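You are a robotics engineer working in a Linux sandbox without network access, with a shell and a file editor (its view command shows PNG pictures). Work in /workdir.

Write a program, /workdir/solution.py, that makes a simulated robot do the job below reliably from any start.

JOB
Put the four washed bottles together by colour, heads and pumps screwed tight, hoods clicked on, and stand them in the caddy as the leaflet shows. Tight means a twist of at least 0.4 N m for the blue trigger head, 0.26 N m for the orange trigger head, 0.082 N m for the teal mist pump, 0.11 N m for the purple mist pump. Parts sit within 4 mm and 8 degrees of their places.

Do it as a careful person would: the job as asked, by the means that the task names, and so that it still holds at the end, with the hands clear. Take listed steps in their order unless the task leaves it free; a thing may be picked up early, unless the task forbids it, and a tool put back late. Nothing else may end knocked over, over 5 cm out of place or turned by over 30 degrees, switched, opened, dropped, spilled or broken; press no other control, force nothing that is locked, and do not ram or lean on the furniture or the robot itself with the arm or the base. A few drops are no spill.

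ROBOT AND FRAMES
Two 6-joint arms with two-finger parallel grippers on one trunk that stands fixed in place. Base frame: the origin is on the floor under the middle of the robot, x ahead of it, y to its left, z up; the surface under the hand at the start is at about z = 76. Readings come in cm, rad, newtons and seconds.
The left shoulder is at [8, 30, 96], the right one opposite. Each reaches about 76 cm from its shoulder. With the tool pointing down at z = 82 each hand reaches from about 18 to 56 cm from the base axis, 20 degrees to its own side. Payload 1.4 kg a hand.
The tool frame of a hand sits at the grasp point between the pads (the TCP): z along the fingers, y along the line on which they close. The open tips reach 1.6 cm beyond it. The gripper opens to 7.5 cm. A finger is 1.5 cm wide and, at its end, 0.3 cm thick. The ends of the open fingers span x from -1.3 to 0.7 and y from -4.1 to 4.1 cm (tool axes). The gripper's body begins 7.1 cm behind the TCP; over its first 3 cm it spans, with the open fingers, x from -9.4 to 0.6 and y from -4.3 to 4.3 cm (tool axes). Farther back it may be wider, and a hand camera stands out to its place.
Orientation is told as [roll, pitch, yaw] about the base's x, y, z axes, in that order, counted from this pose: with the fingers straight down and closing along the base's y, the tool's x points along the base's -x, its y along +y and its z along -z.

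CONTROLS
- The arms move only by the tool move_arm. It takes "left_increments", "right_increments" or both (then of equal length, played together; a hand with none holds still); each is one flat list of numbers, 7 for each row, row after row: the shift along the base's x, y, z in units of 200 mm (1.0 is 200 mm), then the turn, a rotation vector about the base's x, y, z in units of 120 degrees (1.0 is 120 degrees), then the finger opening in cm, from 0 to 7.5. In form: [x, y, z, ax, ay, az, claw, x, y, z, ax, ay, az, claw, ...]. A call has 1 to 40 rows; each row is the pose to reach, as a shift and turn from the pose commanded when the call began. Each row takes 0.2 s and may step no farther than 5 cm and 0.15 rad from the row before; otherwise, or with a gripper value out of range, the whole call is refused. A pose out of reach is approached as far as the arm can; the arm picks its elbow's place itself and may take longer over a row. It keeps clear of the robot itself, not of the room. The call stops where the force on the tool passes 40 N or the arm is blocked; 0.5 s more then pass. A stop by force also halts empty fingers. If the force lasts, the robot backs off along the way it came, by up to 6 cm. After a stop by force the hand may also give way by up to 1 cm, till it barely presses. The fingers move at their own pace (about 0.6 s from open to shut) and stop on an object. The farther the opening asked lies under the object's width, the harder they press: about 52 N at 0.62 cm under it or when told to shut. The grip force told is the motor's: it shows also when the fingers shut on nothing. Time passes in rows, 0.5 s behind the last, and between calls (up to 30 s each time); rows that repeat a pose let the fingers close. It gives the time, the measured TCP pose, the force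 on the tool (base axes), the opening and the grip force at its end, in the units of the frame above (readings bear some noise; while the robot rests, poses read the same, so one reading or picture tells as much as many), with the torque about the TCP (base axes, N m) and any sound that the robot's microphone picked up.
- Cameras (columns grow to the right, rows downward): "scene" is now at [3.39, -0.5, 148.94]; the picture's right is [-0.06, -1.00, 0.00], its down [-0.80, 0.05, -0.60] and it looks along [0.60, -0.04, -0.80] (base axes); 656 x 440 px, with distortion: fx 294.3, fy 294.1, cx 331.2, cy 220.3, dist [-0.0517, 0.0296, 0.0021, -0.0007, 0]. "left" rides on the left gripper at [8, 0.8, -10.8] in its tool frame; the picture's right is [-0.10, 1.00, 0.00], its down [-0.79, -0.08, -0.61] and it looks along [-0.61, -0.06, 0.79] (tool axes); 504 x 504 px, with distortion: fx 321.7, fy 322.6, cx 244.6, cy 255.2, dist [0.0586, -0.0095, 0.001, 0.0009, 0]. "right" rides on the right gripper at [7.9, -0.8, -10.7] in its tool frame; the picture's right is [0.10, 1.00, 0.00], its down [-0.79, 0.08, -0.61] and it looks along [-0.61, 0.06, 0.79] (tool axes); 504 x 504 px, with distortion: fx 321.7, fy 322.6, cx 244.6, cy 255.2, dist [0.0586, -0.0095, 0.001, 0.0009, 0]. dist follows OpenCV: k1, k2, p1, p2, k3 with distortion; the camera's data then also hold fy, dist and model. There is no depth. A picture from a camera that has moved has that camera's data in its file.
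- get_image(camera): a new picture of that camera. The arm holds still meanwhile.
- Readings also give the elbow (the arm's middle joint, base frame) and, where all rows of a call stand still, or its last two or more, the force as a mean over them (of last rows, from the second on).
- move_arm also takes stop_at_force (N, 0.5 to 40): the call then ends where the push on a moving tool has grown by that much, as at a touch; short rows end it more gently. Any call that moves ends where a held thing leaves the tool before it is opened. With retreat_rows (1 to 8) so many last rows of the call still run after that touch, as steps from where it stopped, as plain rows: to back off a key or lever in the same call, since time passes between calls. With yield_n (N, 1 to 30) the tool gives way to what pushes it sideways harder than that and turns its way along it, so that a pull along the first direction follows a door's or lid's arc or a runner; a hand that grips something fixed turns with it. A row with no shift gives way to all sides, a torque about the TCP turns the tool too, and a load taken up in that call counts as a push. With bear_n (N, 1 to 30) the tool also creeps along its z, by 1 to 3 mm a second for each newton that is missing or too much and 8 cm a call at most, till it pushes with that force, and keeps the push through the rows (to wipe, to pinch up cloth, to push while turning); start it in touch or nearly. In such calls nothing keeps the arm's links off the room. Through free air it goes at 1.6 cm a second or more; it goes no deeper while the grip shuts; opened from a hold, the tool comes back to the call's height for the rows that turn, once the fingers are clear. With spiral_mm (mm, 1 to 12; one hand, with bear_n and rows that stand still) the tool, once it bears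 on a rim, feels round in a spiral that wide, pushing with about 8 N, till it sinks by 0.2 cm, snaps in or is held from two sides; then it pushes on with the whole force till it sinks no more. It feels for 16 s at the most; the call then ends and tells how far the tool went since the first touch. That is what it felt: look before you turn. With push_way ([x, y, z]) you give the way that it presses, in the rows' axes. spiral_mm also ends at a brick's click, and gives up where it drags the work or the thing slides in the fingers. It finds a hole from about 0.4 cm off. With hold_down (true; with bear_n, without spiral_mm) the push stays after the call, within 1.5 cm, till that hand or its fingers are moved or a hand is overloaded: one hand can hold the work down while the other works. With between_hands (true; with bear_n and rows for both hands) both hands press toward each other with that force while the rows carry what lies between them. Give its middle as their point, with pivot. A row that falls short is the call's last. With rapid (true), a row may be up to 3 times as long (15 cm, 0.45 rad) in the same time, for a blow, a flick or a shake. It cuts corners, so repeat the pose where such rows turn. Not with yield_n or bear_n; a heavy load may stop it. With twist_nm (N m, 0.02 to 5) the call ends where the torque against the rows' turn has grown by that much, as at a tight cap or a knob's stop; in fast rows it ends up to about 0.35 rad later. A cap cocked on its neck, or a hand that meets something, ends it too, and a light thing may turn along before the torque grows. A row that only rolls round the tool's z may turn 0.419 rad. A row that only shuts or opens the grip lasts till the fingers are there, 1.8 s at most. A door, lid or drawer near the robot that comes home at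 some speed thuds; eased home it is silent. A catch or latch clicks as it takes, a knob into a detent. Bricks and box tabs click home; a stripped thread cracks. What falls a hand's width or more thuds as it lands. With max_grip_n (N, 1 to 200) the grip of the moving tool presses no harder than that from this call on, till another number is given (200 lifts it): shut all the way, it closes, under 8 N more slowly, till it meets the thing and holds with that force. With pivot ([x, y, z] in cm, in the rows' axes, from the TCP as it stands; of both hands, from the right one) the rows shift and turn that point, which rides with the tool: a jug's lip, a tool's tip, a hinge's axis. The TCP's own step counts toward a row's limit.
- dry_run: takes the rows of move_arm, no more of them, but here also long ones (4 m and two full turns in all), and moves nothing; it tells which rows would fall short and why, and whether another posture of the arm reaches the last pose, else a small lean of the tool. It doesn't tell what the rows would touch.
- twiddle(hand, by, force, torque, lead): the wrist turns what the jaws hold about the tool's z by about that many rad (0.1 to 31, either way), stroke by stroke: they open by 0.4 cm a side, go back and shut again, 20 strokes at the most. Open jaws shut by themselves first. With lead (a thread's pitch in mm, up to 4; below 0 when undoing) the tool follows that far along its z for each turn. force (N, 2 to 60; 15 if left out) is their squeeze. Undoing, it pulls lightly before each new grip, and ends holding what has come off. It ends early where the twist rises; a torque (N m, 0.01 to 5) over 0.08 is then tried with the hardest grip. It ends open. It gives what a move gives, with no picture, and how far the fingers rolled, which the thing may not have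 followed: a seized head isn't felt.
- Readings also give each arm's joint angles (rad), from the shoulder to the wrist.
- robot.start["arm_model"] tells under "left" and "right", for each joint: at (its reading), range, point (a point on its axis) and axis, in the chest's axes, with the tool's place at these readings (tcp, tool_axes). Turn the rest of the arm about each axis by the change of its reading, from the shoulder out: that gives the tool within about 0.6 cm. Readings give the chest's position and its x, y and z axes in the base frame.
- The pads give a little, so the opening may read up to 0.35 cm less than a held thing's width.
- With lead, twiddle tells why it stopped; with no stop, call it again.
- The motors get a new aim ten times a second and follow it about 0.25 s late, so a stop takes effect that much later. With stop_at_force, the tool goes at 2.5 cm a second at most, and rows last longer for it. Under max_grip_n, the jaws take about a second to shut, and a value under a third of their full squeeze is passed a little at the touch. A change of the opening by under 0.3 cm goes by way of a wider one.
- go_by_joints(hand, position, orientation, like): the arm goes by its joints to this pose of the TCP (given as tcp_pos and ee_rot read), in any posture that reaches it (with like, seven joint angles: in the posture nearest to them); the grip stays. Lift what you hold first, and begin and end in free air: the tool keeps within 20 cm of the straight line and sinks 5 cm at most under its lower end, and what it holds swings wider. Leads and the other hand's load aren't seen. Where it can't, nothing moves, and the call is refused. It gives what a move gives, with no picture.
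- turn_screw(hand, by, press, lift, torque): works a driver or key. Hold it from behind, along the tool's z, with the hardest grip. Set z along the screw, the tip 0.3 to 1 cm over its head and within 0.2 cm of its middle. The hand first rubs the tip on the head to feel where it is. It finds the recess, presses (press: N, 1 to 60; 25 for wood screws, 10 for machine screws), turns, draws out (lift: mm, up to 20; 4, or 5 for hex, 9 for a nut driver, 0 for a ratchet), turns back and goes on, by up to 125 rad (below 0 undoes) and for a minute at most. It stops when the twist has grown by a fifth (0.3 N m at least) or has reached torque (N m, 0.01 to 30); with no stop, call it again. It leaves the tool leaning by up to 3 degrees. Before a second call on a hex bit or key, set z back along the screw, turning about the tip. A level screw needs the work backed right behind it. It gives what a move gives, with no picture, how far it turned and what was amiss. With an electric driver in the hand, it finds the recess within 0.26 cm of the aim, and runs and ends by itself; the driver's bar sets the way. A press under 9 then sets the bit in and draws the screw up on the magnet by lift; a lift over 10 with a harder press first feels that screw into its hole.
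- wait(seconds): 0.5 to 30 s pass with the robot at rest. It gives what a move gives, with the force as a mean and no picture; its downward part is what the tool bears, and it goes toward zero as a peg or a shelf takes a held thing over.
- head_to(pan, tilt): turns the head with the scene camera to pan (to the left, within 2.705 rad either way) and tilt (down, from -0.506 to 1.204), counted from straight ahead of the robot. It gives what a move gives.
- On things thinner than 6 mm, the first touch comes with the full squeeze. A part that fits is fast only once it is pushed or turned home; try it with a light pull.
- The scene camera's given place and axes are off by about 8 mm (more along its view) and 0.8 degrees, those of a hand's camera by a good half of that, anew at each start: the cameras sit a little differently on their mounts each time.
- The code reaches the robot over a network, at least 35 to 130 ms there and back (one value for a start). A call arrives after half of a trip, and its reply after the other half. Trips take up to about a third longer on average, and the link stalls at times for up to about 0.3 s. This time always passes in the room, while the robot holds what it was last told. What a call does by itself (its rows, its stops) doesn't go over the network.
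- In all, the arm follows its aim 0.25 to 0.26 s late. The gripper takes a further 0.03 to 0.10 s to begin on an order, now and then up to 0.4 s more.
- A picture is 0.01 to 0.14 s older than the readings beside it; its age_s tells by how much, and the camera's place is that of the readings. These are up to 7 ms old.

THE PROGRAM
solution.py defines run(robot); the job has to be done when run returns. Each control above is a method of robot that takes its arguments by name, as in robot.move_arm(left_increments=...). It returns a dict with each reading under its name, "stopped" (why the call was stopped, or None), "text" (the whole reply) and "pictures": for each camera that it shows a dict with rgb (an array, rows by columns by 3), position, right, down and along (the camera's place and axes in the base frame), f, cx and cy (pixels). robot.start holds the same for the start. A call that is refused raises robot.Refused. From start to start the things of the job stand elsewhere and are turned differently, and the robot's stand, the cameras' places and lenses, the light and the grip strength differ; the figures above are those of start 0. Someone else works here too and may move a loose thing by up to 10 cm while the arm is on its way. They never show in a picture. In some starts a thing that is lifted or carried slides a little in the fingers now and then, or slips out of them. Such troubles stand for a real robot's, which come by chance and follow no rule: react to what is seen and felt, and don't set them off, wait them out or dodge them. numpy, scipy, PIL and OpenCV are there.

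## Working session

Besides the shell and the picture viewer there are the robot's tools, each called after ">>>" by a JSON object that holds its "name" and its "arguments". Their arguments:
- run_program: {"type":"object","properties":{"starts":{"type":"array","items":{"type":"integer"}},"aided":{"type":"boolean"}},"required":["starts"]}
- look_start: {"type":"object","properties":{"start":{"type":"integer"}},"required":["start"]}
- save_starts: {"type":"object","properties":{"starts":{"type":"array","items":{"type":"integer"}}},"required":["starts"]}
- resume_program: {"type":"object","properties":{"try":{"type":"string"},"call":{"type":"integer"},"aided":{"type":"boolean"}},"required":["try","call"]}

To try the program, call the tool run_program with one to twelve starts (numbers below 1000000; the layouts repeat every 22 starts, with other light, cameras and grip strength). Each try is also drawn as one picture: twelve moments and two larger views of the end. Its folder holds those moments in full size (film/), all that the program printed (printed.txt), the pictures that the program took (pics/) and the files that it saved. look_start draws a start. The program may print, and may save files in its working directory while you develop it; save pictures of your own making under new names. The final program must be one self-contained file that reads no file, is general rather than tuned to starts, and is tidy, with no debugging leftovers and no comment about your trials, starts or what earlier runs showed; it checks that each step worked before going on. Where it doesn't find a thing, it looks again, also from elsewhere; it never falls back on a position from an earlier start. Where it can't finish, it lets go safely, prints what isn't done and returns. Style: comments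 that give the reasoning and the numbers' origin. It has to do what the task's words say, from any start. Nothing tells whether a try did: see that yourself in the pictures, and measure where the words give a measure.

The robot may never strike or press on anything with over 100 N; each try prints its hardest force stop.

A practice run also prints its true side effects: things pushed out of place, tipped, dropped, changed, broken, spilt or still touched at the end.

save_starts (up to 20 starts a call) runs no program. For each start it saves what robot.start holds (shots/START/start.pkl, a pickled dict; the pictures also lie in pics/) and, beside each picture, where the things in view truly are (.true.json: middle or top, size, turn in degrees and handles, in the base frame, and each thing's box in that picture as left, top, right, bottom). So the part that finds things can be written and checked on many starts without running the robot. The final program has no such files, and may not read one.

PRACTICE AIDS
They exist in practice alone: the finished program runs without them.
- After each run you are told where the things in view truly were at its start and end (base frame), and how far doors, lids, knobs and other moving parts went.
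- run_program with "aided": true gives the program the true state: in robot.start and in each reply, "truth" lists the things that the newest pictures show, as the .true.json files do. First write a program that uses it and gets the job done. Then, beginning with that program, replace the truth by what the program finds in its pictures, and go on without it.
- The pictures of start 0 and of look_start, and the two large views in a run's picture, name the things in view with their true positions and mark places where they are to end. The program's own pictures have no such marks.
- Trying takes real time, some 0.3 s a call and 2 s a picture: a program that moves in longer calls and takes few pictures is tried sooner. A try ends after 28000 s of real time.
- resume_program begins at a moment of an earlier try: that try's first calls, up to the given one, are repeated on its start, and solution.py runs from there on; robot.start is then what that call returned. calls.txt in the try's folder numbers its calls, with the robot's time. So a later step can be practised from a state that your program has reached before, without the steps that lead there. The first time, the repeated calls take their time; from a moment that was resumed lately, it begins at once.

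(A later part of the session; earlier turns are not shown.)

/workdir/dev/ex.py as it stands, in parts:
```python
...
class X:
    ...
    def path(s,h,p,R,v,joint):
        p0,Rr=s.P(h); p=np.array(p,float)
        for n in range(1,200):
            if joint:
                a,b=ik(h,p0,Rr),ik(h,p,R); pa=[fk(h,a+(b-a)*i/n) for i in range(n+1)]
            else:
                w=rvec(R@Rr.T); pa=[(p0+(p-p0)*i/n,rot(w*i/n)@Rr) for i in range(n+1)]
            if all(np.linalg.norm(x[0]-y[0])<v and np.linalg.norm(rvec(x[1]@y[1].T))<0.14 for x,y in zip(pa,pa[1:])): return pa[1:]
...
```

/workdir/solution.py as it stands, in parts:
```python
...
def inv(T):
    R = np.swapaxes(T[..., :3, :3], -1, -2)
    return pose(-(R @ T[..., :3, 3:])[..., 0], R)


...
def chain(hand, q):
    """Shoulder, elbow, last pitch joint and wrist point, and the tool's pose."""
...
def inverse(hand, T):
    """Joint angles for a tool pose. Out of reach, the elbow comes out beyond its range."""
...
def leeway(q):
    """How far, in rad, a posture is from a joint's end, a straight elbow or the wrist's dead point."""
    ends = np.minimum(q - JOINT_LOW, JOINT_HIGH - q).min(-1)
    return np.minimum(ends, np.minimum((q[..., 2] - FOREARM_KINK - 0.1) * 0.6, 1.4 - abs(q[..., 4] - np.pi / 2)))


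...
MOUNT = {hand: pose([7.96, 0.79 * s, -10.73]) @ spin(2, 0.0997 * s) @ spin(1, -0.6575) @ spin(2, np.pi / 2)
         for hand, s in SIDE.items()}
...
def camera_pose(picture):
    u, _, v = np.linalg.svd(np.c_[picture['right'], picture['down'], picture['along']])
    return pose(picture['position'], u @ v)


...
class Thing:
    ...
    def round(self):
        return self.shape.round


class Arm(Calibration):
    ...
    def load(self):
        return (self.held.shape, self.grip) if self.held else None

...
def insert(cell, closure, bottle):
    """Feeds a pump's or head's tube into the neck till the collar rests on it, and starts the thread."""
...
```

```bash
cd /workdir; cat src/g_plan.py
```

```text
# ---------------------------------------------------------------------------------------------
# Room for an arm, and ways through it
# ---------------------------------------------------------------------------------------------

@lru_cache(None)
def probes(hand):
    """Points over a hand, the way each moves as the fingers open, and the margin each keeps.
    They lie closest at the fingertips; the margin grows with their spacing."""
    groups = [(PALM.skin(1.5), 0), (CAMERA_BODY[hand].skin(1.2), 0)]
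    for side, shape in FINGERS.items():
        groups += [(solid.skin(spacing), side) for solid, spacing in zip(shape.solids, (0.4, 0.8, 1.2))]
    points = np.vstack([p for p, _ in groups])
    sides = np.concatenate([np.full(len(p), side) for p, side in groups])
    return points, np.outer(sides, [0, 0.5, 0]), np.clip(-0.07 * (points[:, 2] + 1), 0, 0.7)


def hand_points(hand, T, opening):
    points, slide, margin = probes(hand)
    return carry(T, points + np.multiply.outer(opening, slide)), margin


def gaps(points, obstacles, reach, floor=True):
    flat = points.reshape(-1, 3)
    found = np.minimum(flat[:, 2] - ground(flat, 0.2), reach) if floor else np.full(len(flat), float(reach))
    low, high = flat.min(0) - reach, flat.max(0) + reach
    for shape, T in obstacles:
        corners = carry(T, shape.corners)
        if (corners.max(0) > low).all() and (corners.min(0) < high).all():
            found = np.minimum(found, shape.gap(T, flat, reach))
    return found.reshape(points.shape[:-1])


def limb_clearance(arm, q, opening, obstacles):
    """Balls stand for the wrist, the motor beside it and the forearm."""
    joints = arm.body(q)[0]
    wrist, bend, elbow, way = joints[:, 3], joints[:, 2], joints[:, 1], arm.motor_way(joints)
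    balls = [wrist + k * way for k in (0, 4, 6.5)] + [(wrist + bend) / 2 + 4 * way]
    balls += [bend + k * (elbow - bend) for k in (0, 0.2, 0.4, 0.6)]
    return np.minimum(gaps(np.stack(balls, 1), obstacles, 6.3).min(-1) - 4.3, off_trunk(arm, q, opening))


def clearance(arm, q, opening, obstacles, load=None):
    """The least distance, up to 2 cm, of the arm from obstacles and bench in each of the postures q.
    load is a held shape with its pose in the tool frame."""
    if len(q) > 600:  # in parts, to spare memory
        parts = zip(*(np.array_split(rows, 8) for rows in (q, opening + np.zeros(len(q)))))
        return np.concatenate([clearance(arm, *part, obstacles, load) for part in parts])
    T = arm.tool(q)
    points, margin = hand_points(arm.hand, T, opening)
    least = np.minimum((gaps(points, obstacles, 2.7) - margin).min(-1), limb_clearance(arm, q, opening, obstacles))
    if load:
        least = np.minimum(least, gaps(carry(T @ load[1], load[0].skin(0.7)), obstacles, 2).min(-1))
    return least


def extremes(T, opening):
    """The outermost corners of fingers and camera: enough for quick tests of many tool poses."""
    corners = np.array([[-0.6, 0.2, 1.4], [0.7, 0.2, 1.4], [-9.2, 2.4, -5.4], [0.9, 2.4, -5.4]])
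    corners = corners + np.multiply.outer(opening, [[0, 0.5, 0]])
    corners[..., 2:, 1] = np.maximum(corners[..., 2:, 1], 4.4)  # the palm
    camera = [[x, y, z] for x, z in ((10.1, -11.2), (8.7, -9.3), (7.9, -12.9)) for y in (-2, 2)]
    camera = np.broadcast_to(camera, corners.shape[:-2] + (6, 3))
    return carry(T, np.concatenate([corners, corners * [1, -1, 1], camera], -2))


def above_bench(T, opening):
    points = extremes(T, opening)
    return (points[..., 2] - ground(points)).min(-1)


def off_trunk(arm, q, opening):
    """The robot keeps off itself by its own readings, so this test does without the calibration.
    It stops the wrist's joints up to 2.7 cm short of TRUNK."""
    joints, T = chain(arm.hand, q)
    hand, wrist = (gaps(points, [(TRUNK, HOME)], 7, False).min(-1) for points in (extremes(T, opening), joints[:, 2:]))
    return np.minimum(hand, wrist - 3) - arm.shy


def densely(waypoints):
    """A path through postures in steps of about a centimetre at the hand."""
    return np.vstack([np.linspace(a, b, int(norm((b - a) * [45, 45, 35, 25, 18, 10])) + 2)
                      for a, b in zip(waypoints, waypoints[1:])])


def find_path(arm, start, goal, opening, obstacles, load, margin, ceiling):
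    """A way between two postures that keeps a margin from obstacles: straight if it can be, else
    lifted by as little as will do, else by way of a random posture. Near its ends it may be as tight
    as they are; away from them the hand stays more than ceiling above the bench."""
    def clear(waypoints):
        path = densely(waypoints)
        count, T = np.arange(len(path)), arm.tool(path)
        height, aside = above_bench(T, opening), norm(T[:, None, :2, 3] - T[[0, -1], :2, 3], axis=2)
        if (height < np.minimum(ceiling, (height[[0, -1]] + 1.2 * aside).min(1) - 2)).any():
            return None
        need = np.minimum(margin, np.minimum(ends[0] + 0.06 * margin * count, ends[1] + 0.06 * margin * count[::-1]) - 0.15)
        for part in (count[3:-1:6], count[1:-1]):
            if len(part) and (clearance(arm, path[part], opening, obstacles, load) < need[part]).any():
                return None
        return path

    def raised(q, height):
        for back in np.linspace(0, 1, 6):  # the higher it goes, the less far the arm reaches
            T = arm.tool(q)
            inward = unit((arm.body(q)[0][0] - T[:3, 3]) * [1, 1, 0])
            lifted = arm.posture(shifted(T, height * (UP + back * inward)))
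            if leeway(lifted) > 0.05:
                return lifted
        return q + [0, -0.02 * height, 0, 0, 0, 0]

    def choices():
        yield [start, goal]
        for height in (3, 6, 10, 15, 20):
            first, last, middle = (raised(q, height) for q in (start, goal, (start + goal) / 2))
            yield from ([start, middle, goal], [start, first, goal], [start, last, goal],
                        [start, first, last, goal], [start, first, raised((first + last) / 2, 5), last, goal])
        for k in range(150):
            first, last = raised(start, RNG.uniform(0, 14)), raised(goal, RNG.uniform(0, 14))
            middle = first + RNG.uniform(0.2, 0.8) * (last - first) + RNG.normal(0, 0.15 + k / 400, 6)
            if leeway(middle) > 0.05:
                yield [start, first, middle, last, goal] if k % 3 else [start, middle, goal]

    ends = clearance(arm, np.array([start, goal]), opening, obstacles, load).clip(0)
    return next((path for path in map(clear, choices()) if path is not None), None)


TALLEST = 16.5  # a finished bottle or a head in the rack stands no higher above the bench


def surroundings(cell, arm):
    return FIXTURES + cell.loose(arm.held) + cell.other(arm).shapes()


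def peril(points):
    """The cost, in cm, of holding a thing at points. Should it slip, it bounces the farther the
    higher it falls from, and beyond the bench's front edge it is lost."""
    height = points[..., 2] - BENCH_TOP
    return np.maximum(BENCH_X[0] + 8 + 0.6 * height - points[..., 0], 0) + 0.2 * height


def berth(cell, arm):
    """The posture in which an arm waits. With a load, that is low over the bench beside the mat."""
    if arm.parked or not arm.held:
        return arm.q if arm.parked else PARKED
    # The same samples each time, so that plans and the later move agree.
    x, y, z, around, tilt, roll = np.random.default_rng(0).uniform([-9, 47, 79, 0, 0, 0], [3, 54, 98, 6.3, 1.2, 6.3], (6000, 6)).T
    T = pose(np.c_[x, SIDE[arm.hand] * y, z]) @ spin(2, around) @ spin(1, tilt) @ spin(2, roll) @ TOOL_DOWN
    q, load = arm.posture(T), carry(T @ arm.grip, arm.held.shape.corners[::3])
    order = np.argsort(peril(load.mean(1)) + norm(q - arm.q, axis=1))
    order = order[((leeway(q) > 0.15) & (load[..., 2].min(1) > BENCH_TOP + 3))[order]][:100]
    return next((q[i] for i in order if clearance(arm, q[i, None], arm.opening, cell.scenery(), arm.load)[0] > 1.7), PARKED)


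def standing_by(cell, arm, *without):
    """What stands round an arm once the other one is parked. Work is planned with a wide berth round
    that one's shoulder, where the readings err most and the robot soon stops the arm."""
    other = cell.other(arm)
    shoulder = rod(40, 11), cell.base @ pose([6, 30 * SIDE[other.hand], 70])
    return cell.scenery(*without) + other.shapes(berth(cell, other)) + [shoulder]


def ease_out(cell, arm, around):
    """Of many short moves from a tight spot, takes the one that gains most room, rather upward."""
    ends = arm.posture(nudged(arm.pose, RNG.normal(size=(200, 6)) * np.repeat([1.2, 0.05], 3), arm.pose[:3, 3]))
    gain = sum(clearance(arm, arm.q + part * (ends - arm.q), *around) for part in (0.3, 0.6, 1))
    merits = gain + 0.3 * arm.tool(ends)[:, 2, 3] + 30 * np.minimum(leeway(ends), 0.05)
    cell.follow(arm, densely([arm.q, ends[merits.argmax()]]), 0.35, stop_at_force=12)


def travel(cell, arm, goal):
    """While something is lost it may stand anywhere, so the hand then goes over the top if it can."""
    if arm.refuge is not None and norm((arm.refuge - arm.pose)[:3, 3]) > 1.5:
        retreat(cell, arm)
    for _ in range(4):
        around = arm.opening, surroundings(cell, arm), arm.load
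        for margin, ceiling in [(1.2, TALLEST)] * cell.wary + [(1.2, 0), (0.4, 0)]:
            path = find_path(arm, arm.q, goal, *around, margin, ceiling)
            if path is not None:
                arm.refuge = None
                stopped = cell.follow(arm, path, 0.4 if margin < 1 else 0.7 if arm.held else 1)
                if stopped:
                    raise Blocked(f'the {arm.hand} arm stopped on its way: {stopped}')
                return
        if clearance(arm, arm.q[None], *around)[0] > 0.5:
            break
        ease_out(cell, arm, around)
    raise Blocked(f'no clear way for the {arm.hand} arm')


def retreat(cell, arm):
    """Takes a hand back from among things, letting go of whatever it has not properly taken."""
    if arm.pick and not arm.held and not arm.snagged:
        cell.jaws(arm, max(arm.pick.opening, arm.opening))
        arm.pick = None
    refuge, arm.refuge = arm.refuge, None
    if refuge is not None:
        cell.line(arm, refuge, partly=True, stop_at_force=25)


def park(cell, *arms):
    for arm in arms:
        if not arm.parked:
            travel(cell, arm, berth(cell, arm))
            arm.parked = True


# ---------------------------------------------------------------------------------------------
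# Choosing a grasp that works both where a thing is and where it is to go
# ---------------------------------------------------------------------------------------------

BACK = 4.5  # the straight part of an approach or retreat


class Grasps:
    """Random grasps round the axis of a shape at pose T: tool (the tool's pose in the shape's
    frame), the width between the pads, the opening to come in with, and a merit. They keep off
    the bench there and at some pose of the goal. A grasp's lean is the angle between the fingers
    and the way down the axis."""

    def __init__(self, shape, T, count, goal=None, handles=None):
        usable = [h for h in shape.handles if (handles is None or h[0] in handles) and (goal is None or goal.allows(h[0]))]
        chosen = RNG.integers(len(usable), size=count)
        what, low, high, self.width = (np.array(column)[chosen] for column in zip(*usable))
        frame = np.where((what == 'nozzle')[:, None, None], NOZZLE, HOME)
        self.opening = np.minimum(self.width + RNG.choice([0.6, 0.9, 1.4, 2.2], count), FULL_OPEN)
        z, way, up = RNG.uniform(low, high), RNG.choice([-1, 1], count), (T[2, :3] @ frame[:, :3, :3]).T
        # On a lying handle the fingers close about level and come from above.
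        turn, lean = np.where(abs(up[2]) < 0.7, [
            np.arctan2(up[1], up[0]) + RNG.normal(size=count) * RNG.choice([0.06, 0.4], count),
            np.arccos(up[2].clip(-1, 1)) + RNG.uniform(-1.4, 1.4, count)
        ], [RNG.uniform(0, 2 * np.pi, count),
            RNG.uniform(0, 2, count) * (RNG.random(count) > 0.04) + (np.pi - 2) * (up[2] < 0)])
        turn += (what == 'tube') * RNG.normal(0, 0.6, count)  # a tube stands off the mat
        turn = np.where(np.isin(what, ('shroud', 'nozzle')), np.round(turn / np.pi) * np.pi, turn)  # flat sides
        lean = lean * (goal is None or not goal.from_above)
        contact = np.c_[RNG.uniform(-0.7, 0.1, count) * abs(np.sin(lean)), np.zeros(count), RNG.uniform(-1.2, 0.9, count)]
        self.tool = (frame @ pose(np.outer(z, UP)) @ spin(2, turn) @ spin(1, lean) @ spin(2, np.pi * (way < 0))
                     @ TOOL_DOWN @ pose(-contact))
        # Few grasps on a low thing clear the bench by chance, so the pads slide up till they do.
        for rest in [T] + ([goal.poses[RNG.integers(len(goal.poses), size=count)]] if goal else []):
            placed = rest @ self.tool
            short = np.clip(RNG.uniform(0.22, 0.45, count) - above_bench(placed, self.opening), 0, 3)
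            self.tool = self.tool @ pose(short[:, None] * placed[:, 2, :3] * [1, 0, 1])
        # A round handle touches a pad along a line. The longer that is, the less the thing can
        # swivel; the deeper inside the pad, the less a small error matters.
        on_handle = inv(frame) @ self.tool
        line = np.float32(on_handle[:, 2, 3:] + np.linspace(-2.4, 2.4, 25))
        x, ahead = (line * np.float32(row[:, 2:3]) + np.float32(row[:, 3:]) for row in inv(on_handle).swapaxes(0, 1)[[0, 2]])
        depth = reduce(np.minimum, (1.4 - ahead, 0.7 - x, 0.77 * (x + 0.6) + 0.64 * (1.4 - ahead), x + 1.9, ahead + 2.6))
        depth[(line < low[:, None]) | (line > high[:, None])] = 0
        length, depth = 0.2 * (depth > 0.1).sum(1), depth.max(1)
        self.merit = (0.6 * np.minimum(length, 2.2) + 2.5 * np.minimum(depth, 0.7)
                      - (what == 'neck') - (what == 'tube') * (1.5 - 0.2 * z) - 0.5 * (what == 'nozzle'))
        self.what, self.twists = what, (lean == 0) & np.isin(what, ('collar', 'hood') if shape.round else 'shroud')
        self.keep((length > 0.7) & (depth > 0.35))
        # The camera must neither touch the thing nor be blinded by it.
        off_camera = shape.gap(HOME, at(self.tool, MOUNT['left'][:3, 3] * [1, 0, 1]), 5)
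        self.merit -= 5 - off_camera
        self.keep(off_camera > 3.2)

    def keep(self, which):
        for name, column in vars(self).items():
            setattr(self, name, column[which])

    def fits(self, hand, shape, i):
        """How far the open fingers stay from the rest of the thing on their way in; below zero
        if they would hit it, or shut on anything but the handle."""
        def least(T, opening):
            points, margin = hand_points(hand, T, opening)
            return (gaps(points, [(shape, HOME)], 1.5, False) - margin / 2).min(-1)
        found = np.min([least(backed(self.tool[i], back), self.opening[i]) for back in (0, 1.2, 2.8)], 0)
        shut = np.minimum(*(least(backed(self.tool[i], back), self.width[i] + 0.2) for back in (0, -0.25)))
        return np.where(shut < -0.03, -1, found)


def backed(T, by):
    return T @ pose([0, 0, -by])


def in_rack(thing):
    """Whether a pump's or head's tube goes down through a rack."""
    if thing.kinds[0] not in TUBE or thing.pose is None or thing.pose[2, 2] < 0.5:
        return False
    return gaps(carry(thing.pose, np.outer(np.linspace(0, -4, 20), UP)), RACKS, 1, False).min() < 0


def askew(thing):
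    """Whether a pump or head hangs so aslant in its rack that its tube would jam if it rose straight up."""
    return in_rack(thing) and thing.pose[2, 2] < np.cos(12 * DEG)


def lift_needed(cell, thing):
    """How far a thing has to rise to come free, or None if something is over it."""
    T = thing.pose
    if thing.kinds[0] in TUBE and T[2, 2] > 0.9 and T[2, 3] > 83 and not askew(thing):
        return TUBE[thing.kinds[0]] + 0.9  # it hangs by its tube in a rack or a neck
    if thing.kinds[0] == 'body' and in_caddy(T):
        return 5.0
    skin = carry(T, thing.shape.skin(0.4))
    rising = gaps(skin + np.arange(0, 13, 0.4)[:, None, None] * UP, cell.scenery(thing), 1, False)
    # It may brush along what it touches now, and a light touch on the way only nudges it.
    if (rising >= np.minimum(rising[0] - 0.1, 0)).all():
        return 3.0


def reachable(arm, T, opening, lift):
    """Leeway of the arm at tool poses T, backed off from them and lifted; -1 if the hand would
    meet the bench or the robot's own plate."""
    found = np.where(above_bench(T, opening) > 0.2, 9.0, -1)
    for other in (lambda A: A, lambda A: backed(A, BACK), lambda A: shifted(A, lift * UP)):
        i = np.flatnonzero(found > 0.03)
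        poses = other(T[i])
        x, _, z = np.moveaxis(extremes(inv(arm.base) @ poses, opening[i]), -1, 0)
        off_plate = ((x > PLATE[0] + 0.3) | (z > PLATE[1] + 0.3)).all(-1)
        found[i] = np.where(off_plate, np.minimum(found[i], leeway(arm.posture(poses))), -1)
    return found


def room(arm, T, opening, width, lift, obstacles):
    """Clearance of the open hand coming in to T, and of the shut one as it lifts."""
    found = np.full(len(T), 2.0)
    stages = [(backed(T, back), opening) for back in (0, 1.5, 3, BACK)]
    stages += [(shifted(T, by * UP), width) for by in np.linspace(0, lift, int(lift / 1.6) + 2)[1:]]
    for poses, jaws in stages:
        i = np.flatnonzero(found > 0.1)
        if len(i):
            found[i] = np.minimum(found[i], clearance(arm, arm.posture(poses[i]), jaws[i], obstacles))
    return found


def comfort(arm, T, leeways, gap):
    """The merit of tool poses. Across the body the readings err most, and a camera that looks
    upward sees no furniture to put that right."""
    across = -SIDE[arm.hand] * (inv(arm.base) @ T)[..., 1, 3]
    return (5 * np.minimum(leeways, 0.3) + 4 * np.minimum(gap, 0.4) + 0.7 * np.minimum(gap, 1)
            - 0.07 * np.maximum(across, 0) - 1.5 * ramp((T @ arm.mount)[..., 2, 2], -0.55, 0.1))


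class Pick:
    """One way to take a thing, and perhaps to put it somewhere."""

    def __init__(self, arm, grasps, i, lift, merit):
        self.arm, self.lift, self.merit, self.goal = arm, lift, merit, None
        for name in ('tool', 'width', 'opening', 'what', 'twists'):
            setattr(self, name, getattr(grasps, name)[i])


def batches(order, size=120, most=2400):
    return [order[k:k + size] for k in range(0, min(len(order), most), size)]


def find_picks(arm, shape, T, lift, obstacles, grasps, wanted=60):
    """The best grasps that can take a shape from pose T."""
    if not len(grasps.tool):
        return []
    tools, picks = T @ grasps.tool, []
    leeways = reachable(arm, tools, grasps.opening, lift)
    hopes = grasps.merit + comfort(arm, tools, leeways, above_bench(tools, grasps.opening))
    order = np.argsort(-hopes - RNG.uniform(0, 1, len(tools)))
    for i in batches(order[leeways[order] > 0.06]):
        i = i[clearance(arm, arm.posture(tools[i]), grasps.opening[i], obstacles) > 0.1]
        if len(i):
            gap = grasps.fits(arm.hand, shape, i)
            i, gap = i[gap > 0.15], gap[gap > 0.15]
        if len(i):
            gap = np.minimum(gap, room(arm, tools[i], grasps.opening[i], grasps.width[i], lift, obstacles))
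            merits = grasps.merit[i] + comfort(arm, tools[i], leeways[i], gap)
            picks += [Pick(arm, grasps, k, lift, merit) for k, merit in zip(i[gap > 0.15], merits[gap > 0.15])]
        if len(picks) >= wanted:
            break
    return sorted(picks, key=lambda p: -p.merit)


class Goal:
    """Poses at any of which a thing may be set down from drop cm above, with a merit for each. The
    work there may need the fingers straight from above, or gain by a grasp that can twist. For a
    mere stopover any handle will do."""

    def __init__(self, poses, drop, merits=0.0, from_above=False, twisting=0.0, stopover=False):
        self.poses, self.drop = poses.reshape(-1, 4, 4), drop
        self.merits = np.zeros(len(self.poses)) + merits
        self.from_above, self.twisting, self.stopover = from_above, twisting, stopover

    def allows(self, handle):
        return self.stopover or handle not in MAKESHIFT


def turned(T, count=24):
    """The poses T, each turned about its own z in even steps."""
    return (T.reshape(-1, 1, 4, 4) @ spin(2, np.arange(count) * 2 * np.pi / count)).reshape(-1, 4, 4)


def find_places(picks, goal, obstacles, least=1.0):
    """For each of one arm's picks, the best pose of the goal that it can set the thing at, and that
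    one's merit. least scales the margins that are asked for."""
    arm = picks[0].arm
    tools, openings, widths = (np.array([getattr(p, name) for p in picks]) for name in ('tool', 'opening', 'width'))
    T = (goal.poses[None] @ tools[:, None]).reshape(-1, 4, 4)
    grasp, place = np.divmod(np.arange(len(T)), len(goal.poses))
    leeways = reachable(arm, T, openings[grasp], goal.drop)
    order = np.argsort(-(comfort(arm, T, leeways, 0) + goal.merits[place] + RNG.uniform(0, 1, len(T))))
    best, merits = np.zeros(len(tools), int), np.full(len(tools), -np.inf)
    for k, i in enumerate(batches(order[leeways[order] > 0.11 * least])):
        if k > 5 and merits.max() > -np.inf:
            break
        for j, gap in zip(i, room(arm, T[i], openings[grasp[i]], widths[grasp[i]], goal.drop, obstacles)):
            merit = comfort(arm, T[j], leeways[j], gap) + goal.merits[place[j]]
            if gap > 0.2 * least and merit > merits[grasp[j]]:
                best[grasp[j]], merits[grasp[j]] = place[j], merit
    return goal.poses[best], merits


def serving(arm, grasps, poses, lift):
    """For each of some poses of a thing and each grasp, the arm's leeway there."""
    T = (poses[:, None] @ grasps.tool).reshape(-1, 4, 4)
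    return reachable(arm, T, np.tile(grasps.opening, len(poses)), lift).reshape(len(poses), -1)


def keep_serving(arm, grasps, goal, obstacles):
    """Grasps that reach none of a sample of the goal's poses are not worth a closer look."""
    grasps.keep(np.arange(min(len(grasps.tool), 90000 // min(len(goal.poses), 24))))
    if len(grasps.tool):
        some = goal.poses[RNG.permutation(len(goal.poses))[:90000 // len(grasps.tool)]]
        there = serving(arm, grasps, some, goal.drop).max(0)
        grasps.merit += 3 * np.minimum(there, 0.3) + goal.twisting * grasps.twists
        grasps.keep(there > 0.1)
    if len(goal.poses) == 1 and len(grasps.tool):
        grasps.keep(clearance(arm, arm.posture(goal.poses[0] @ grasps.tool), grasps.opening, obstacles) > 0.15)


def find_transfer(cell, thing, lift, goal):
    """The best Pick, with its goal pose, that takes a thing to the goal in one grasp, or None."""
    found = []
    for arm in cell.free_arms() if len(goal.poses) else ():
        obstacles = standing_by(cell, arm, thing)
        grasps = Grasps(thing.shape, thing.pose, 30000, goal)
        grasps.keep(reachable(arm, thing.pose @ grasps.tool, grasps.opening, lift) > 0.06)
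        keep_serving(arm, grasps, goal, obstacles)
        picks = find_picks(arm, thing.shape, thing.pose, lift, obstacles, grasps)
        for pick, place, merit in zip(picks, *find_places(picks, goal, obstacles)) if picks else ():
            pick.goal, pick.merit = place, pick.merit + merit
            found += [pick] * bool(merit > -np.inf)
    return max(found, key=lambda p: p.merit, default=None)


def find_route(cell, thing, goal):
    """The first Pick on a thing's way to the goal, and whether it leads right there. Failing
    that it leads to a place from which one more grasp does, or two more."""
    lift = lift_needed(cell, thing)
    for regrasps in range(3 if lift else 0):
        goal = stopovers(cell, thing, goal) if regrasps else goal
        pick = find_transfer(cell, thing, lift, goal)
        if pick:
            return pick, not regrasps
    return None, False


def find_place(cell, arm, goal):
    """The best pose of the goal for what an arm holds, or None."""
    arm.pick.tool = inv(arm.grip)
    if len(goal.poses) and goal.allows(arm.pick.what) and (not goal.from_above or angle(-arm.grip[:3, 2], UP) < 0.25):
        place, merit = find_places([arm.pick], goal, standing_by(cell, arm, arm.held), least=0.4)
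        return place[0] if merit[0] > -np.inf else None


def on_mat(cell, thing, count, attitudes):
    """Random poses on the mat, each with one of some attitudes (tilt and roll in degrees), and
    how far each stays from everything else. For a held thing, only those that its arm reaches."""
    arm = cell.holder(thing)
    tries = count * (12 if arm else 1)
    tilt, roll = np.transpose(np.array(attitudes)[RNG.integers(len(attitudes), size=tries)]) * DEG
    places = RNG.uniform(*zip(MAT_X, MAT_Y, (-np.pi, np.pi)), (tries, 3))
    T = laid(thing.shape, np.c_[places, tilt, roll, np.zeros(tries)])
    if arm:
        T = T[np.argsort(reachable(arm, T @ inv(arm.grip), np.full(tries, arm.pick.opening), 3) < 0.05, kind='stable')[:count]]
    # What lies may roll a little, so it stays farther from the mat's edge.
    border = np.where(T[:, 2, 2] < 0.99, 2.5 if thing.round else 1, 0.5)
    T = T[ground(carry(T, thing.shape.corners[::3]), -border[:, None]).min(1) == MAT_TOP]
    points = carry(T, thing.shape.skin(1.5))
    gap = np.minimum(gaps(points, cell.scenery(thing), 5, False), gaps(points, [(TRUNK, cell.base)], 5, False))
    # Under a rack there is room, but no way in from above.
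    gap = np.minimum(gap, gaps(points * [1, 1, 0] + 84.2 * UP, [(PUMP_RACK, HOME), (HEAD_RACK, pose(-2.2 * UP))], 5, False)).min(1)
    return T[gap > 1.5], gap[gap > 1.5]


def attitudes(cell, thing):
    """How a thing rests by itself on the mat, as tilt and roll. A round one lies on any side: it
    keeps its present roll, or takes one at which the fingers that hold it are level."""
    arm = cell.holder(thing)
    if not thing.round:
        rolls = [-90, 90]
    elif arm:
        rolls = np.arctan2(*arm.grip[1, :2]) / DEG + np.array([0, 180])
    else:
        rolls = [np.arctan2(thing.pose[2, 1], -thing.pose[2, 0]) / DEG]
    return [(102 if thing.kinds == ('head',) else 90, roll) for roll in rolls] + [(0, 0)] * (thing.kinds[0] not in TUBE)


def stopovers(cell, thing, goal=None):
    """Places to set a thing down from which a new grasp takes it on to the goal, the better the
    more easily. Standing is better than lying, since it cannot roll."""
    T, gap = on_mat(cell, thing, 1500, attitudes(cell, thing))
    T, gap = T[:250], gap[:250]
    merits = 0.4 * gap + 3 * np.maximum(T[:, 2, 2], 0) - 0.02 * norm(T[:, :3, 3] - thing.middle, axis=1)
    onward = np.full(len(T), float(goal is None))
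    for arm in cell.arms.values() if goal and len(goal.poses) else ():
        for lying in np.unique(T[:, 2, :3].round(3), axis=0):
            alike = np.flatnonzero(norm(T[:, 2, :3] - lying, axis=1) < 0.01)
            grasps = Grasps(thing.shape, T[alike[0]], 6000, goal)
            grasps.keep(above_bench(T[alike[0]] @ grasps.tool, grasps.opening) > 0.2)
            keep_serving(arm, grasps, goal, cell.scenery(thing))
            grasps.keep(np.argsort(-grasps.merit - RNG.uniform(0, 2, len(grasps.tool)))[:400])
            if len(grasps.tool):
                grasps.keep((grasps.fits(arm.hand, thing.shape, slice(None)) > 0.2) & ~np.isin(grasps.what, MAKESHIFT))
            if len(grasps.tool):
                ease = serving(arm, grasps, T[alike], 3)
                onward[alike] = np.maximum(onward[alike], (ease > 0.1).any(1) + np.minimum((ease > 0.2).mean(1), 0.3) * 4)
    return Goal(T[onward > 0], 3, (merits + 3 * onward)[onward > 0], stopover=True)


TOP_GRASP = {'pump': LOOSE['pump'] + 0.7, 'head': LOOSE['head'] + 4.4}  # the TCP above a bottle's bottom
MAT_STROKE = 3.4  # most of the wrist's roll


def unrolled(arm, T, grip):
    """Poses of a thing held with that grip, turned about its axis till the wrist's roll is in mid-range."""
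    for _ in range(2):
        T = T @ spin(2, -SIDE[arm.hand] * arm.posture(T @ inv(grip))[..., 5])
    return T


def stations(cell, bottle):
    """Places all along the mat to stand a bottle at for work from straight above, by either hand
    through a whole stroke, with their merits, and whether the first is where it stands already."""
    T, gap = on_mat(cell, bottle, 1200, [(0, 0)])
    obstacles = cell.scenery(bottle)
    stays = bottle.standing and abs(bottle.pose[2, 3] - ground(bottle.middle)) < 0.3 and not cell.holder(bottle)
    if stays:
        T, gap = np.r_[[bottle.pose], T], np.r_[gaps(carry(bottle.pose, bottle.shape.skin(1.5)), obstacles, 5, False).min(), gap]
    grip = inv(pose(TOP_GRASP[CLOSURE[bottle.colour]] * UP) @ TOOL_DOWN)
    merits = np.full(len(T), -np.inf)
    for arm in cell.arms.values():
        tools = unrolled(arm, T, grip)[:, None] @ spin(2, np.linspace(-1, 1, 5) * MAT_STROKE / 2) @ inv(grip)
        ease = np.minimum(leeway(arm.posture(tools)), leeway(arm.posture(backed(tools, BACK + 1.5)))).min(1)
        i = np.flatnonzero(ease > 0.1)[:120]
        if len(i):
            free = clearance(arm, arm.posture(tools[i].reshape(-1, 4, 4)), 4.5, obstacles).reshape(len(i), -1).min(1)
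            # Farther from the bench's edge, a bottle that is knocked over stays on it.
            merit = (10 * np.minimum(ease[i], 0.25) + free + 0.3 * gap[i] - 0.01 * abs(T[i, 1, 3] + 3)
                     - 0.1 * np.maximum(BENCH_X[0] + 13 - T[i, 0, 3], 0))
            merits[i] = np.maximum(merits[i], np.where(free > 0.8, merit, -np.inf))
    least = max(merits.max() - 1.5, 0)
    stays = stays and merits[0] > (0 if bottle.stationed else least - 0.6)
    if stays:
        merits[0] = max(merits[0], least - 0.6) + 2.5  # what moving it would cost
    order = np.argsort(-merits)[:np.sum(merits > least)]
    best = order[np.sort(np.unique(T[order, 1, 3] // 5, return_index=True)[1])]
    if not len(best):
        raise Failed(f'no place to work on the {bottle}')
    return T[best], merits[best], stays
```

```bash
cd /workdir; cat runs/037_start140/pics/408_left.json; echo; cat runs/037_start140/pics/405_left.json; echo; ls runs/037_start138/pics | grep png | wc -l; ls runs/037_start138/pics | grep png | tr '\n' ' ' | cut -c1-6000
```

```text
{"position": [22.48, 3.48, 101.46], "right": [0.6501, 0.7019, 0.2909], "down": [-0.0563, -0.3373, 0.9397], "along": [0.7577, -0.6274, -0.1798], "f": 321.7, "cx": 244.6, "cy": 255.2, "fy": 322.6, "dist": [0.0586, -0.0095, 0.001, 0.0009, 0], "model": "radial", "age_s": 0.139}
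{"position": [22.51, 3.47, 101.47], "right": [0.6498, 0.7023, 0.2907], "down": [-0.0565, -0.3368, 0.9399], "along": [0.758, -0.6272, -0.1792], "f": 321.7, "cx": 244.6, "cy": 255.2, "fy": 322.6, "dist": [0.0586, -0.0095, 0.001, 0.0009, 0], "model": "radial", "age_s": 0.123}
315
000_left.png 000_right.png 000_scene.png 006_scene.png 007_left.png 008_right.png 009_scene.png 013_left.png 015_left.png 020_right.png 023_right.png 027_right.png 029_right.png 040_right.png 043_right.png 045_left.png 052_right.png 053_left.png 056_right.png 057_left.png 067_right.png 069_right.png 078_right.png 082_right.png 084_left.png 1003_right.png 1005_right.png 1015_right.png 1019_right.png 1021_left.png 1062_right.png 1070_right.png 1074_right.png 1076_right.png 1086_right.png 1088_right.png 1090_left.png 1095_right.png 1096_left.png 1099_right.png 1100_left.png 1103_left.png 1105_left.png 1107_scene.png 1109_left.png 1111_left.png 1113_left.png 1116_left.png 1118_left.png 1129_left.png 1131_scene.png 1133_left.png 1135_left.png 1138_right.png 113_right.png 1140_right.png 1142_right.png 1145_left.png 1147_left.png 1149_left.png 1151_left.png 1153_left.png 1155_left.png 1157_left.png 1161_right.png 1164_left.png 1166_left.png 1169_right.png 1171_right.png 1173_scene.png 1175_left.png 1177_left.png 1181_right.png 1183_right.png 1186_left.png 1188_left.png 1190_scene.png 1192_left.png 1194_left.png 1198_right.png 1202_left.png 1205_right.png 1208_left.png 1210_left.png 1213_left.png 1215_left.png 1218_left.png 1220_left.png 1223_left.png 1226_right.png 1229_left.png 122_right.png 1231_left.png 1233_left.png 1236_right.png 1238_scene.png 1240_left.png 1242_left.png 1244_left.png 1248_right.png 1251_left.png 1253_left.png 1255_left.png 1257_left.png 1259_left.png 1261_left.png 1263_left.png 1266_right.png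 1269_left.png 126_right.png 1271_left.png 1273_left.png 1276_left.png 1278_left.png 128_right.png 132_right.png 135_right.png 141_right.png 145_right.png 147_right.png 150_right.png 160_right.png 165_right.png 167_right.png 168_right.png 181_right.png 183_right.png 192_right.png 194_right.png 197_left.png 204_right.png 205_left.png 208_right.png 209_left.png 214_left.png 216_left.png 223_left.png 226_left.png 235_left.png 240_right.png 242_right.png 251_right.png 254_left.png 256_left.png 261_right.png 263_right.png 275_right.png 278_left.png 280_left.png 284_right.png 286_right.png 294_right.png 298_left.png 300_left.png 304_right.png 306_right.png 316_right.png 320_left.png 322_left.png 327_right.png 329_left.png 333_right.png 334_left.png 336_right.png 337_left.png 345_right.png 348_right.png 353_right.png 357_right.png 359_left.png 390_right.png 402_right.png 405_right.png 407_right.png 413_right.png 415_right.png 423_right.png 427_right.png 429_right.png 439_right.png 441_right.png 443_left.png 447_right.png 448_left.png 451_right.png 452_left.png 458_right.png 460_right.png 476_right.png 480_left.png 482_left.png 492_left.png 494_left.png 503_left.png 507_right.png 517_right.png 520_right.png 522_right.png 535_right.png 538_right.png 540_right.png 552_right.png 554_scene.png 556_right.png 558_right.png 560_right.png 563_right.png 566_left.png 572_right.png 573_left.png 575_right.png 576_left.png 586_right.png 591_right.png 593_right.png 603_right.png 605_right.png 614_right.png 618_scene.png 620_left.png 624_right.png 629_left.png 631_left.png 636_right.png 638_right.png 640_right.png 642_right.png 644_right.png 648_right.png 653_right.png 658_right.png 669_right.png 672_scene.png 674_left.png 676_left.png 680_right.png 682_right.png 686_right.png 688_right.png 698_right.png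 701_left.png 703_left.png 706_left.png 708_left.png 719_left.png 721_left.png 729_left.png 732_left.png 734_left.png 748_left.png 751_left.png 764_left.png 767_right.png 775_right.png 779_right.png 781_right.png 787_right.png 790_left.png 792_left.png 797_right.png 799_right.png 812_right.png 815_scene.png 817_left.png 819_left.png 821_left.png 823_scene.png 825_left.png 827_left.png 829_left.png 833_right.png 835_right.png 847_right.png 851_scene.png 853_left.png 855_left.png 857_left.png 859_left.png 861_left.png 864_right.png 866_right.png 878_right.png 881_scene.png 883_left.png 886_right.png 888_right.png 899_right.png 902_scene.png 904_left.png 906_left.png 908_left.png 912_right.png 914_right.png 922_right.png 925_scene.png 927_left.png 929_left.png 931_left.png 935_right.png 937_right.png 952_right.png 955_scene.png 957_left.png 959_left.png 961_left.png 964_right.png 967_left.png 970_left.png 976_right.png 977_left.png 979_right.png 980_left.png 987_right.png 991_right.png 993_right.png 
```

```bash
cd /workdir; grep -rhoi ".\{0,160\}out of reach.\{0,260\}" runs/*/log.txt runs/*/printed.txt 2>/dev/null | grep -v "^the left arm stopped on its way: out of reach; trying again" | sort | uniq -c | sort -rn | head -20; cat > /tmp/q.py <<'E'
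import json,sys,numpy as np
sys.path.insert(0,'/workdir')
from solution import *
import glob
fs=sorted(glob.glob('/workdir/runs/037_start140/pics/*.json'))[-14:]
for f in fs:
    h='left' if 'left' in f else 'right' if 'right' in f else None
    if not h: continue
    d=json.load(open(f)); T=camera_pose(d)@inv(MOUNT[h]); q=inverse(h,T)
    print(f[-14:],T[:3,3].round(1),q.round(2),round(float(leeway(q)),2), chain(h,q)[0].round(1).tolist())
E
python /tmp/q.py; ls runs/037_start140/film; sed -n 1,200p src/e_calib.py
```

```text
     14 the right hand met something: out of reach; trying again
     14    FAILED the right hand met something: out of reach
      1 the right arm stopped on its way: out of reach; trying again
      1  #768 t1438.8  r n2 p[35.39, 25.74, 89.21] F[0.1, -4.8, 3.5] T[0.0, -0.03, 0.06] o3.25/51.8 {'stop_at_force': 20} ["right hand out of reach, approached as far as the arm can: row 2 (row 2: the arm would meet the robot's body; short by 0.7 cm and 0.0 rad)", 'the right forearm leant on something, up to 5 N'] 
      1  #711 t1343.5  r n2 p[37.94, 1.32, 81.82] F[0.2, -0.2, 0.2] T[0.03, 0.0, 0.06] o3.17/58.4  ['right hand out of reach, approached as far as the arm can: row 2 (row 2: joint 4 at its end (1 is at the shoulder); short by 0.3 cm and 0.017 rad)'] 
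      1  #708 t1329.5  l n19 p[18.94, -12.29, 112.68] F[6.6, 4.0, 0.0] T[-0.01, 0.07, -0.07] o6.05/0.1  ["left hand out of reach, approached as far as the arm can: row 16 (row 16: the arm would meet the robot's body; short by 0.6 cm and 0.017 rad)", 'the left forearm leant on something, up to 13 N'] 
      1  #707 t1280.2  r n4 p[29.12, -15.1, 88.31] F[0.5, 0.7, -0.9] T[0.02, 0.0, 0.02] o4.24/0.0 {'stop_at_force': 25} ["right hand out of reach, approached as far as the arm can: row 2 (row 2: the arm would meet the robot's body; short by 0.8 cm and 0.0 rad)"] 
      1  #703 t1271.5  r n7 p[29.17, -15.12, 88.21] F[0.5, -1.9, 0.3] T[-0.03, 0.0, 0.01] o4.24/0.1  ["right hand out of reach, approached as far as the arm can: row 5 (row 5: the arm would meet the robot's body; short by 0.5 cm and 0.0 rad)"] 
      1  #677 t1353.9  r n3 p[35.95, 16.88, 82.72] F[-0.5, -2.0, 2.0] T[-0.04, -0.02, 0.03] o1.85/59.3 {'stop_at_force': 20} ["right hand out of reach, approached as far as the arm can: row 3 (row 3: the arm would meet the robot's body; short by 0.8 cm and 0.0 rad)"] 
      1  #671 t1341.8  r n32 p[32.19, -26.19, 100.36] F[0.9, 0.4, -2.5] T[0.02, -0.02, 0.0] o1.85/59.8  ['right hand out of reach, approached as far as the arm can: row 1 (row 1: joint 4 at its end (1 is at the shoulder); short by 1.3 cm and 0.035 rad)'] 
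      1  #668 t1209.8  l n31 p[30.65, -17.97, 82.46] F[-0.2, 0.4, -1.0] T[0.0, -0.03, -0.03] o7.35/0.1  ["left hand out of reach, approached as far as the arm can: row 1 (row 1: the arm would meet the robot's body; short by 1.7 cm and 0.0 rad)"] 
      1  #667 t1208.7  l n4 p[30.67, -17.94, 82.43] F[0.4, 5.2, 0.5] T[-0.02, -0.04, 0.03] o7.35/0.1 {'stop_at_force': 25} ["left hand out of reach, approached as far as the arm can: row 1 (row 1: the arm would meet the robot's body; short by 0.3 cm and 0.0 rad)"] 
      1  #665 t1205.8  l n5 p[30.67, -17.95, 82.34] F[-0.2, -1.2, -1.3] T[-0.02, -0.06, -0.03] o7.35/0.0  ["left hand out of reach, approached as far as the arm can: row 3 (row 3: the arm would meet the robot's body; short by 0.6 cm and 0.0 rad)"] 
      1  #620 t1276.0  r n5 p[28.95, -22.17, 88.82] F[0.6, -0.7, 0.4] T[0.03, 0.0, -0.01] o5.51/0.1 {'stop_at_force': 25} ["right hand out of reach, approached as far as the arm can: row 1 (row 1: the arm would meet the robot's body; short by 0.3 cm and 0.0 rad)"] 
      1  #616 t1267.5  r n7 p[28.96, -22.17, 88.82] F[0.5, -0.4, 0.9] T[-0.02, 0.03, -0.02] o5.51/0.0  ["right hand out of reach, approached as far as the arm can: row 4 (row 4: the arm would meet the robot's body; short by 0.7 cm and 0.0 rad)"] 
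      1  #606 t1126.5  l n3 p[30.72, -29.75, 89.23] F[0.1, 0.6, 0.1] T[0.04, -0.05, -0.02] o3.92/0.0 {'stop_at_force': 10} ['left hand out of reach, approached as far as the arm can: row 1 (row 1: the arm would meet the other arm; short by 0.5 cm and 0.0 rad)'] 
      1  #605 t1116.8  l n3 p[30.72, -29.75, 89.23] F[0.1, -0.1, 0.2] T[-0.02, -0.03, -0.02] o3.92/0.1 {'stop_at_force': 10} ['left hand out of reach, approached as far as the arm can: row 1 (row 1: the arm would meet the other arm; short by 0.5 cm and 0.0 rad)'] 
      1  #604 t1106.5  l n3 p[30.72, -29.75, 89.22] F[-0.3, -1.1, -0.5] T[0.0, -0.03, 0.02] o3.92/0.0 {'stop_at_force': 10} ['left hand out of reach, approached as far as the arm can: row 1 (row 1: the arm would meet the other arm; short by 0.5 cm and 0.0 rad)'] 
      1  #603 t1101.9  l n3 p[30.72, -29.75, 89.22] F[0.6, 0.9, -0.8] T[0.0, 0.0, 0.02] o3.92/0.2 {'stop_at_force': 10} ['left hand out of reach, approached as far as the arm can: row 1 (row 1: the arm would meet the other arm; short by 0.4 cm and 0.0 rad)'] 
      1  #602 t1097.3  l n3 p[30.72, -29.75, 89.21] F[0.3, 0.2, -0.4] T[-0.01, 0.03, -0.01] o3.92/0.1 {'stop_at_force': 10} ['left hand out of reach, approached as far as the arm can: row 1 (row 1: the arm would meet the other arm; short by 0.4 cm and 0.0 rad)'] 
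/358_left.json [ 44.6 -28.5  84.3] [1.12 1.32 0.66 0.33 2.38 1.83] 0.19 [[6.9, 28.2, 96.0], [18.1, 5.2, 102.5], [28.9, -17.2, 98.2], [31.3, -22.1, 93.3]]
361_right.json [ 35.7 -29.5  93.9] [ 0.29 -0.58  2.84 -0.04  1.81 -1.7 ] 0.21 [[7.9, -29.4, 96.0], [-5.9, -33.6, 118.1], [15.8, -27.0, 107.1], [21.4, -25.3, 102.6]]
363_right.json [ 39.8 -29.8  86.3] [ 0.22  0.06  2.89 -0.74  1.76 -1.76] 0.16 [[8.0, -29.6, 96.0], [9.5, -29.2, 122.4], [19.8, -26.9, 99.4], [25.5, -25.6, 95.0]]
372_right.json [ 42.4 -30.6  86.5] [ 0.16  0.13  2.8  -0.72  1.71 -1.79] 0.26 [[8.0, -29.7, 96.0], [11.4, -29.1, 122.2], [22.3, -27.3, 99.5], [28.2, -26.4, 95.1]]
/377_left.json [ 46.7 -27.3  84.6] [ 1.07  1.3   0.68  0.23  1.83 -1.38] 0.2 [[7.0, 28.2, 96.0], [19.1, 5.9, 103.0], [31.0, -16.0, 98.8], [33.8, -21.2, 94.3]]
381_right.json [ 53.2 -29.5 100.2] [ 0.09  0.67  0.86  1.39  1.53 -1.35] 0.14 [[8.0, -29.8, 96.0], [24.2, -28.4, 116.8], [48.3, -26.3, 124.0], [50.0, -26.2, 116.8]]
383_right.json [ 54.4 -29.2  90.7] [ 0.09  0.68  1.21  1.02  1.53 -1.35] 0.51 [[8.0, -29.8, 96.0], [24.6, -28.3, 116.5], [49.6, -26.1, 114.5], [51.3, -25.9, 107.3]]
396_right.json [ 55.5 -37.1  90.8] [-0.08  0.73  1.13  1.06  1.5  -1.51] 0.47 [[8.0, -30.2, 96.0], [25.5, -31.6, 115.7], [50.6, -33.6, 114.6], [52.2, -33.7, 107.4]]
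398_right.json [ 43.9 -13.5  95.7] [ 0.5   0.47  1.32  1.3   1.54 -1.75] 0.24 [[7.8, -29.0, 96.0], [18.3, -23.2, 119.5], [40.4, -11.0, 119.8], [40.7, -10.9, 112.4]]
/400_left.json [32.6 -4.9 98.9] [1.06 0.21 1.69 0.57 2.   0.15] 0.81 [[7.0, 28.3, 96.0], [9.7, 23.4, 121.8], [21.9, 1.5, 119.5], [24.2, -2.5, 113.7]]
404_right.json [ 43.8 -13.4  92.2] [ 0.51  0.48  1.46  1.16  1.56 -1.74] 0.32 [[7.7, -29.0, 96.0], [18.4, -23.0, 119.4], [40.1, -10.7, 116.3], [40.4, -10.5, 108.9]]
/405_left.json [32.7 -4.8 98.9] [1.06 0.21 1.69 0.57 2.   0.15] 0.81 [[7.0, 28.3, 96.0], [9.7, 23.4, 121.8], [22.0, 1.5, 119.5], [24.2, -2.5, 113.7]]
407_right.json [ 43.8 -13.5  87.8] [ 0.51  0.52  1.57  1.01  1.56 -1.75] 0.31 [[7.7, -29.0, 96.0], [19.2, -22.6, 118.9], [40.4, -10.8, 111.9], [40.6, -10.7, 104.5]]
/408_left.json [32.6 -4.8 98.8] [1.06 0.21 1.69 0.57 2.   0.15] 0.81 [[7.0, 28.3, 96.0], [9.7, 23.4, 121.8], [21.9, 1.5, 119.5], [24.2, -2.5, 113.7]]
00_0s.png
01_17s.png
02_74s.png
03_101s.png
04_133s.png
05_196s.png
06_245s.png
07_348s.png
08_434s.png
09_547s.png
10_759s.png
11_831s.png


# ---------------------------------------------------------------------------------------------
# Where a hand truly is. The readings are off by degrees, mostly as if each joint's zero were
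# wrong, so a Kalman filter learns those offsets from every picture that shows the furniture.
# ---------------------------------------------------------------------------------------------

class Calibration:
    """The state: joint offsets, a step of the arm's foot, a step of the tool, and the joints'
    play, which is forgotten as they move on. The spreads are those seen over many postures."""

    PLAY = 0.13 * DEG

    def __init__(self, hand, base):
        self.hand, self.base, self.mount = hand, base, MOUNT[hand]
        self.state, self.last = np.zeros(24), np.zeros(6)
        self.cover = np.diag(np.r_[[1.4 * DEG] * 4, [2 * DEG] * 2, [1.1] * 3, [0.5 * DEG] * 3,
                                   [0.06] * 3, [0.25 * DEG] * 3, [self.PLAY] * 6] ** 2)
        # Whatever the offsets, the fingertips are read nearly right in the middle of the workspace.
        q = inverse(hand, pose([40, 25 * SIDE[hand], 88]) @ TOOL_DOWN)
        self.learn(q, self.tool(q), np.linalg.inv(spread([0.9, 0.9, 0.6], 30)), self.tool(q)[:3, 3])

    def frames(self, state):
        return nudged(self.base, state[6:12], at(self.base, [40, 15 * SIDE[self.hand], 90])), \
            nudged(HOME, state[12:18], np.zeros(3)), state[:6] + state[18:]

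    def tool(self, q, state=None):
        foot, tip, offsets = self.frames(self.state if state is None else state)
        return foot @ forward(self.hand, q + offsets) @ tip

    def body(self, q):
        """The places of the joints and the tool's pose, for one posture or many."""
        foot, tip, offsets = self.frames(self.state)
        joints, T = chain(self.hand, q + offsets)
        return carry(foot, joints), foot @ T @ tip

    def posture(self, T):
        """The joint readings at which the tool truly is at T."""
        foot, tip, offsets = self.frames(self.state)
        return inverse(self.hand, inv(foot) @ T @ inv(tip)) - offsets

    def moved_to(self, q):
        keep = np.r_[np.ones(18), np.exp(-abs(q - self.last) / 0.15)]
        self.state, self.last = self.state * keep, q
        self.cover = self.cover * np.outer(keep, keep) + np.diag((1 - keep ** 2) * self.PLAY ** 2)

    def slope(self, q, pivot):
        T = self.tool(q)
        trials = np.array([self.tool(q, self.state + 1e-4 * e) for e in np.eye(24)])
        return step_between(T, trials, pivot).T / 1e-4

    def doubt(self, q, pivot):
        """Covariance of the tool's pose, as a step about pivot."""
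        slope = self.slope(q, pivot)
        return slope @ self.cover @ slope.T

    def learn(self, q, T, weight, pivot):
        slope = self.slope(q, pivot)
        gain = self.cover @ slope.T @ np.linalg.inv(weight @ slope @ self.cover @ slope.T + np.eye(6)) @ weight
        self.state = self.state + gain @ step_between(self.tool(q), T, pivot)
        self.cover = self.cover - gain @ slope @ self.cover
        self.cover = (self.cover + self.cover.T) / 2
```

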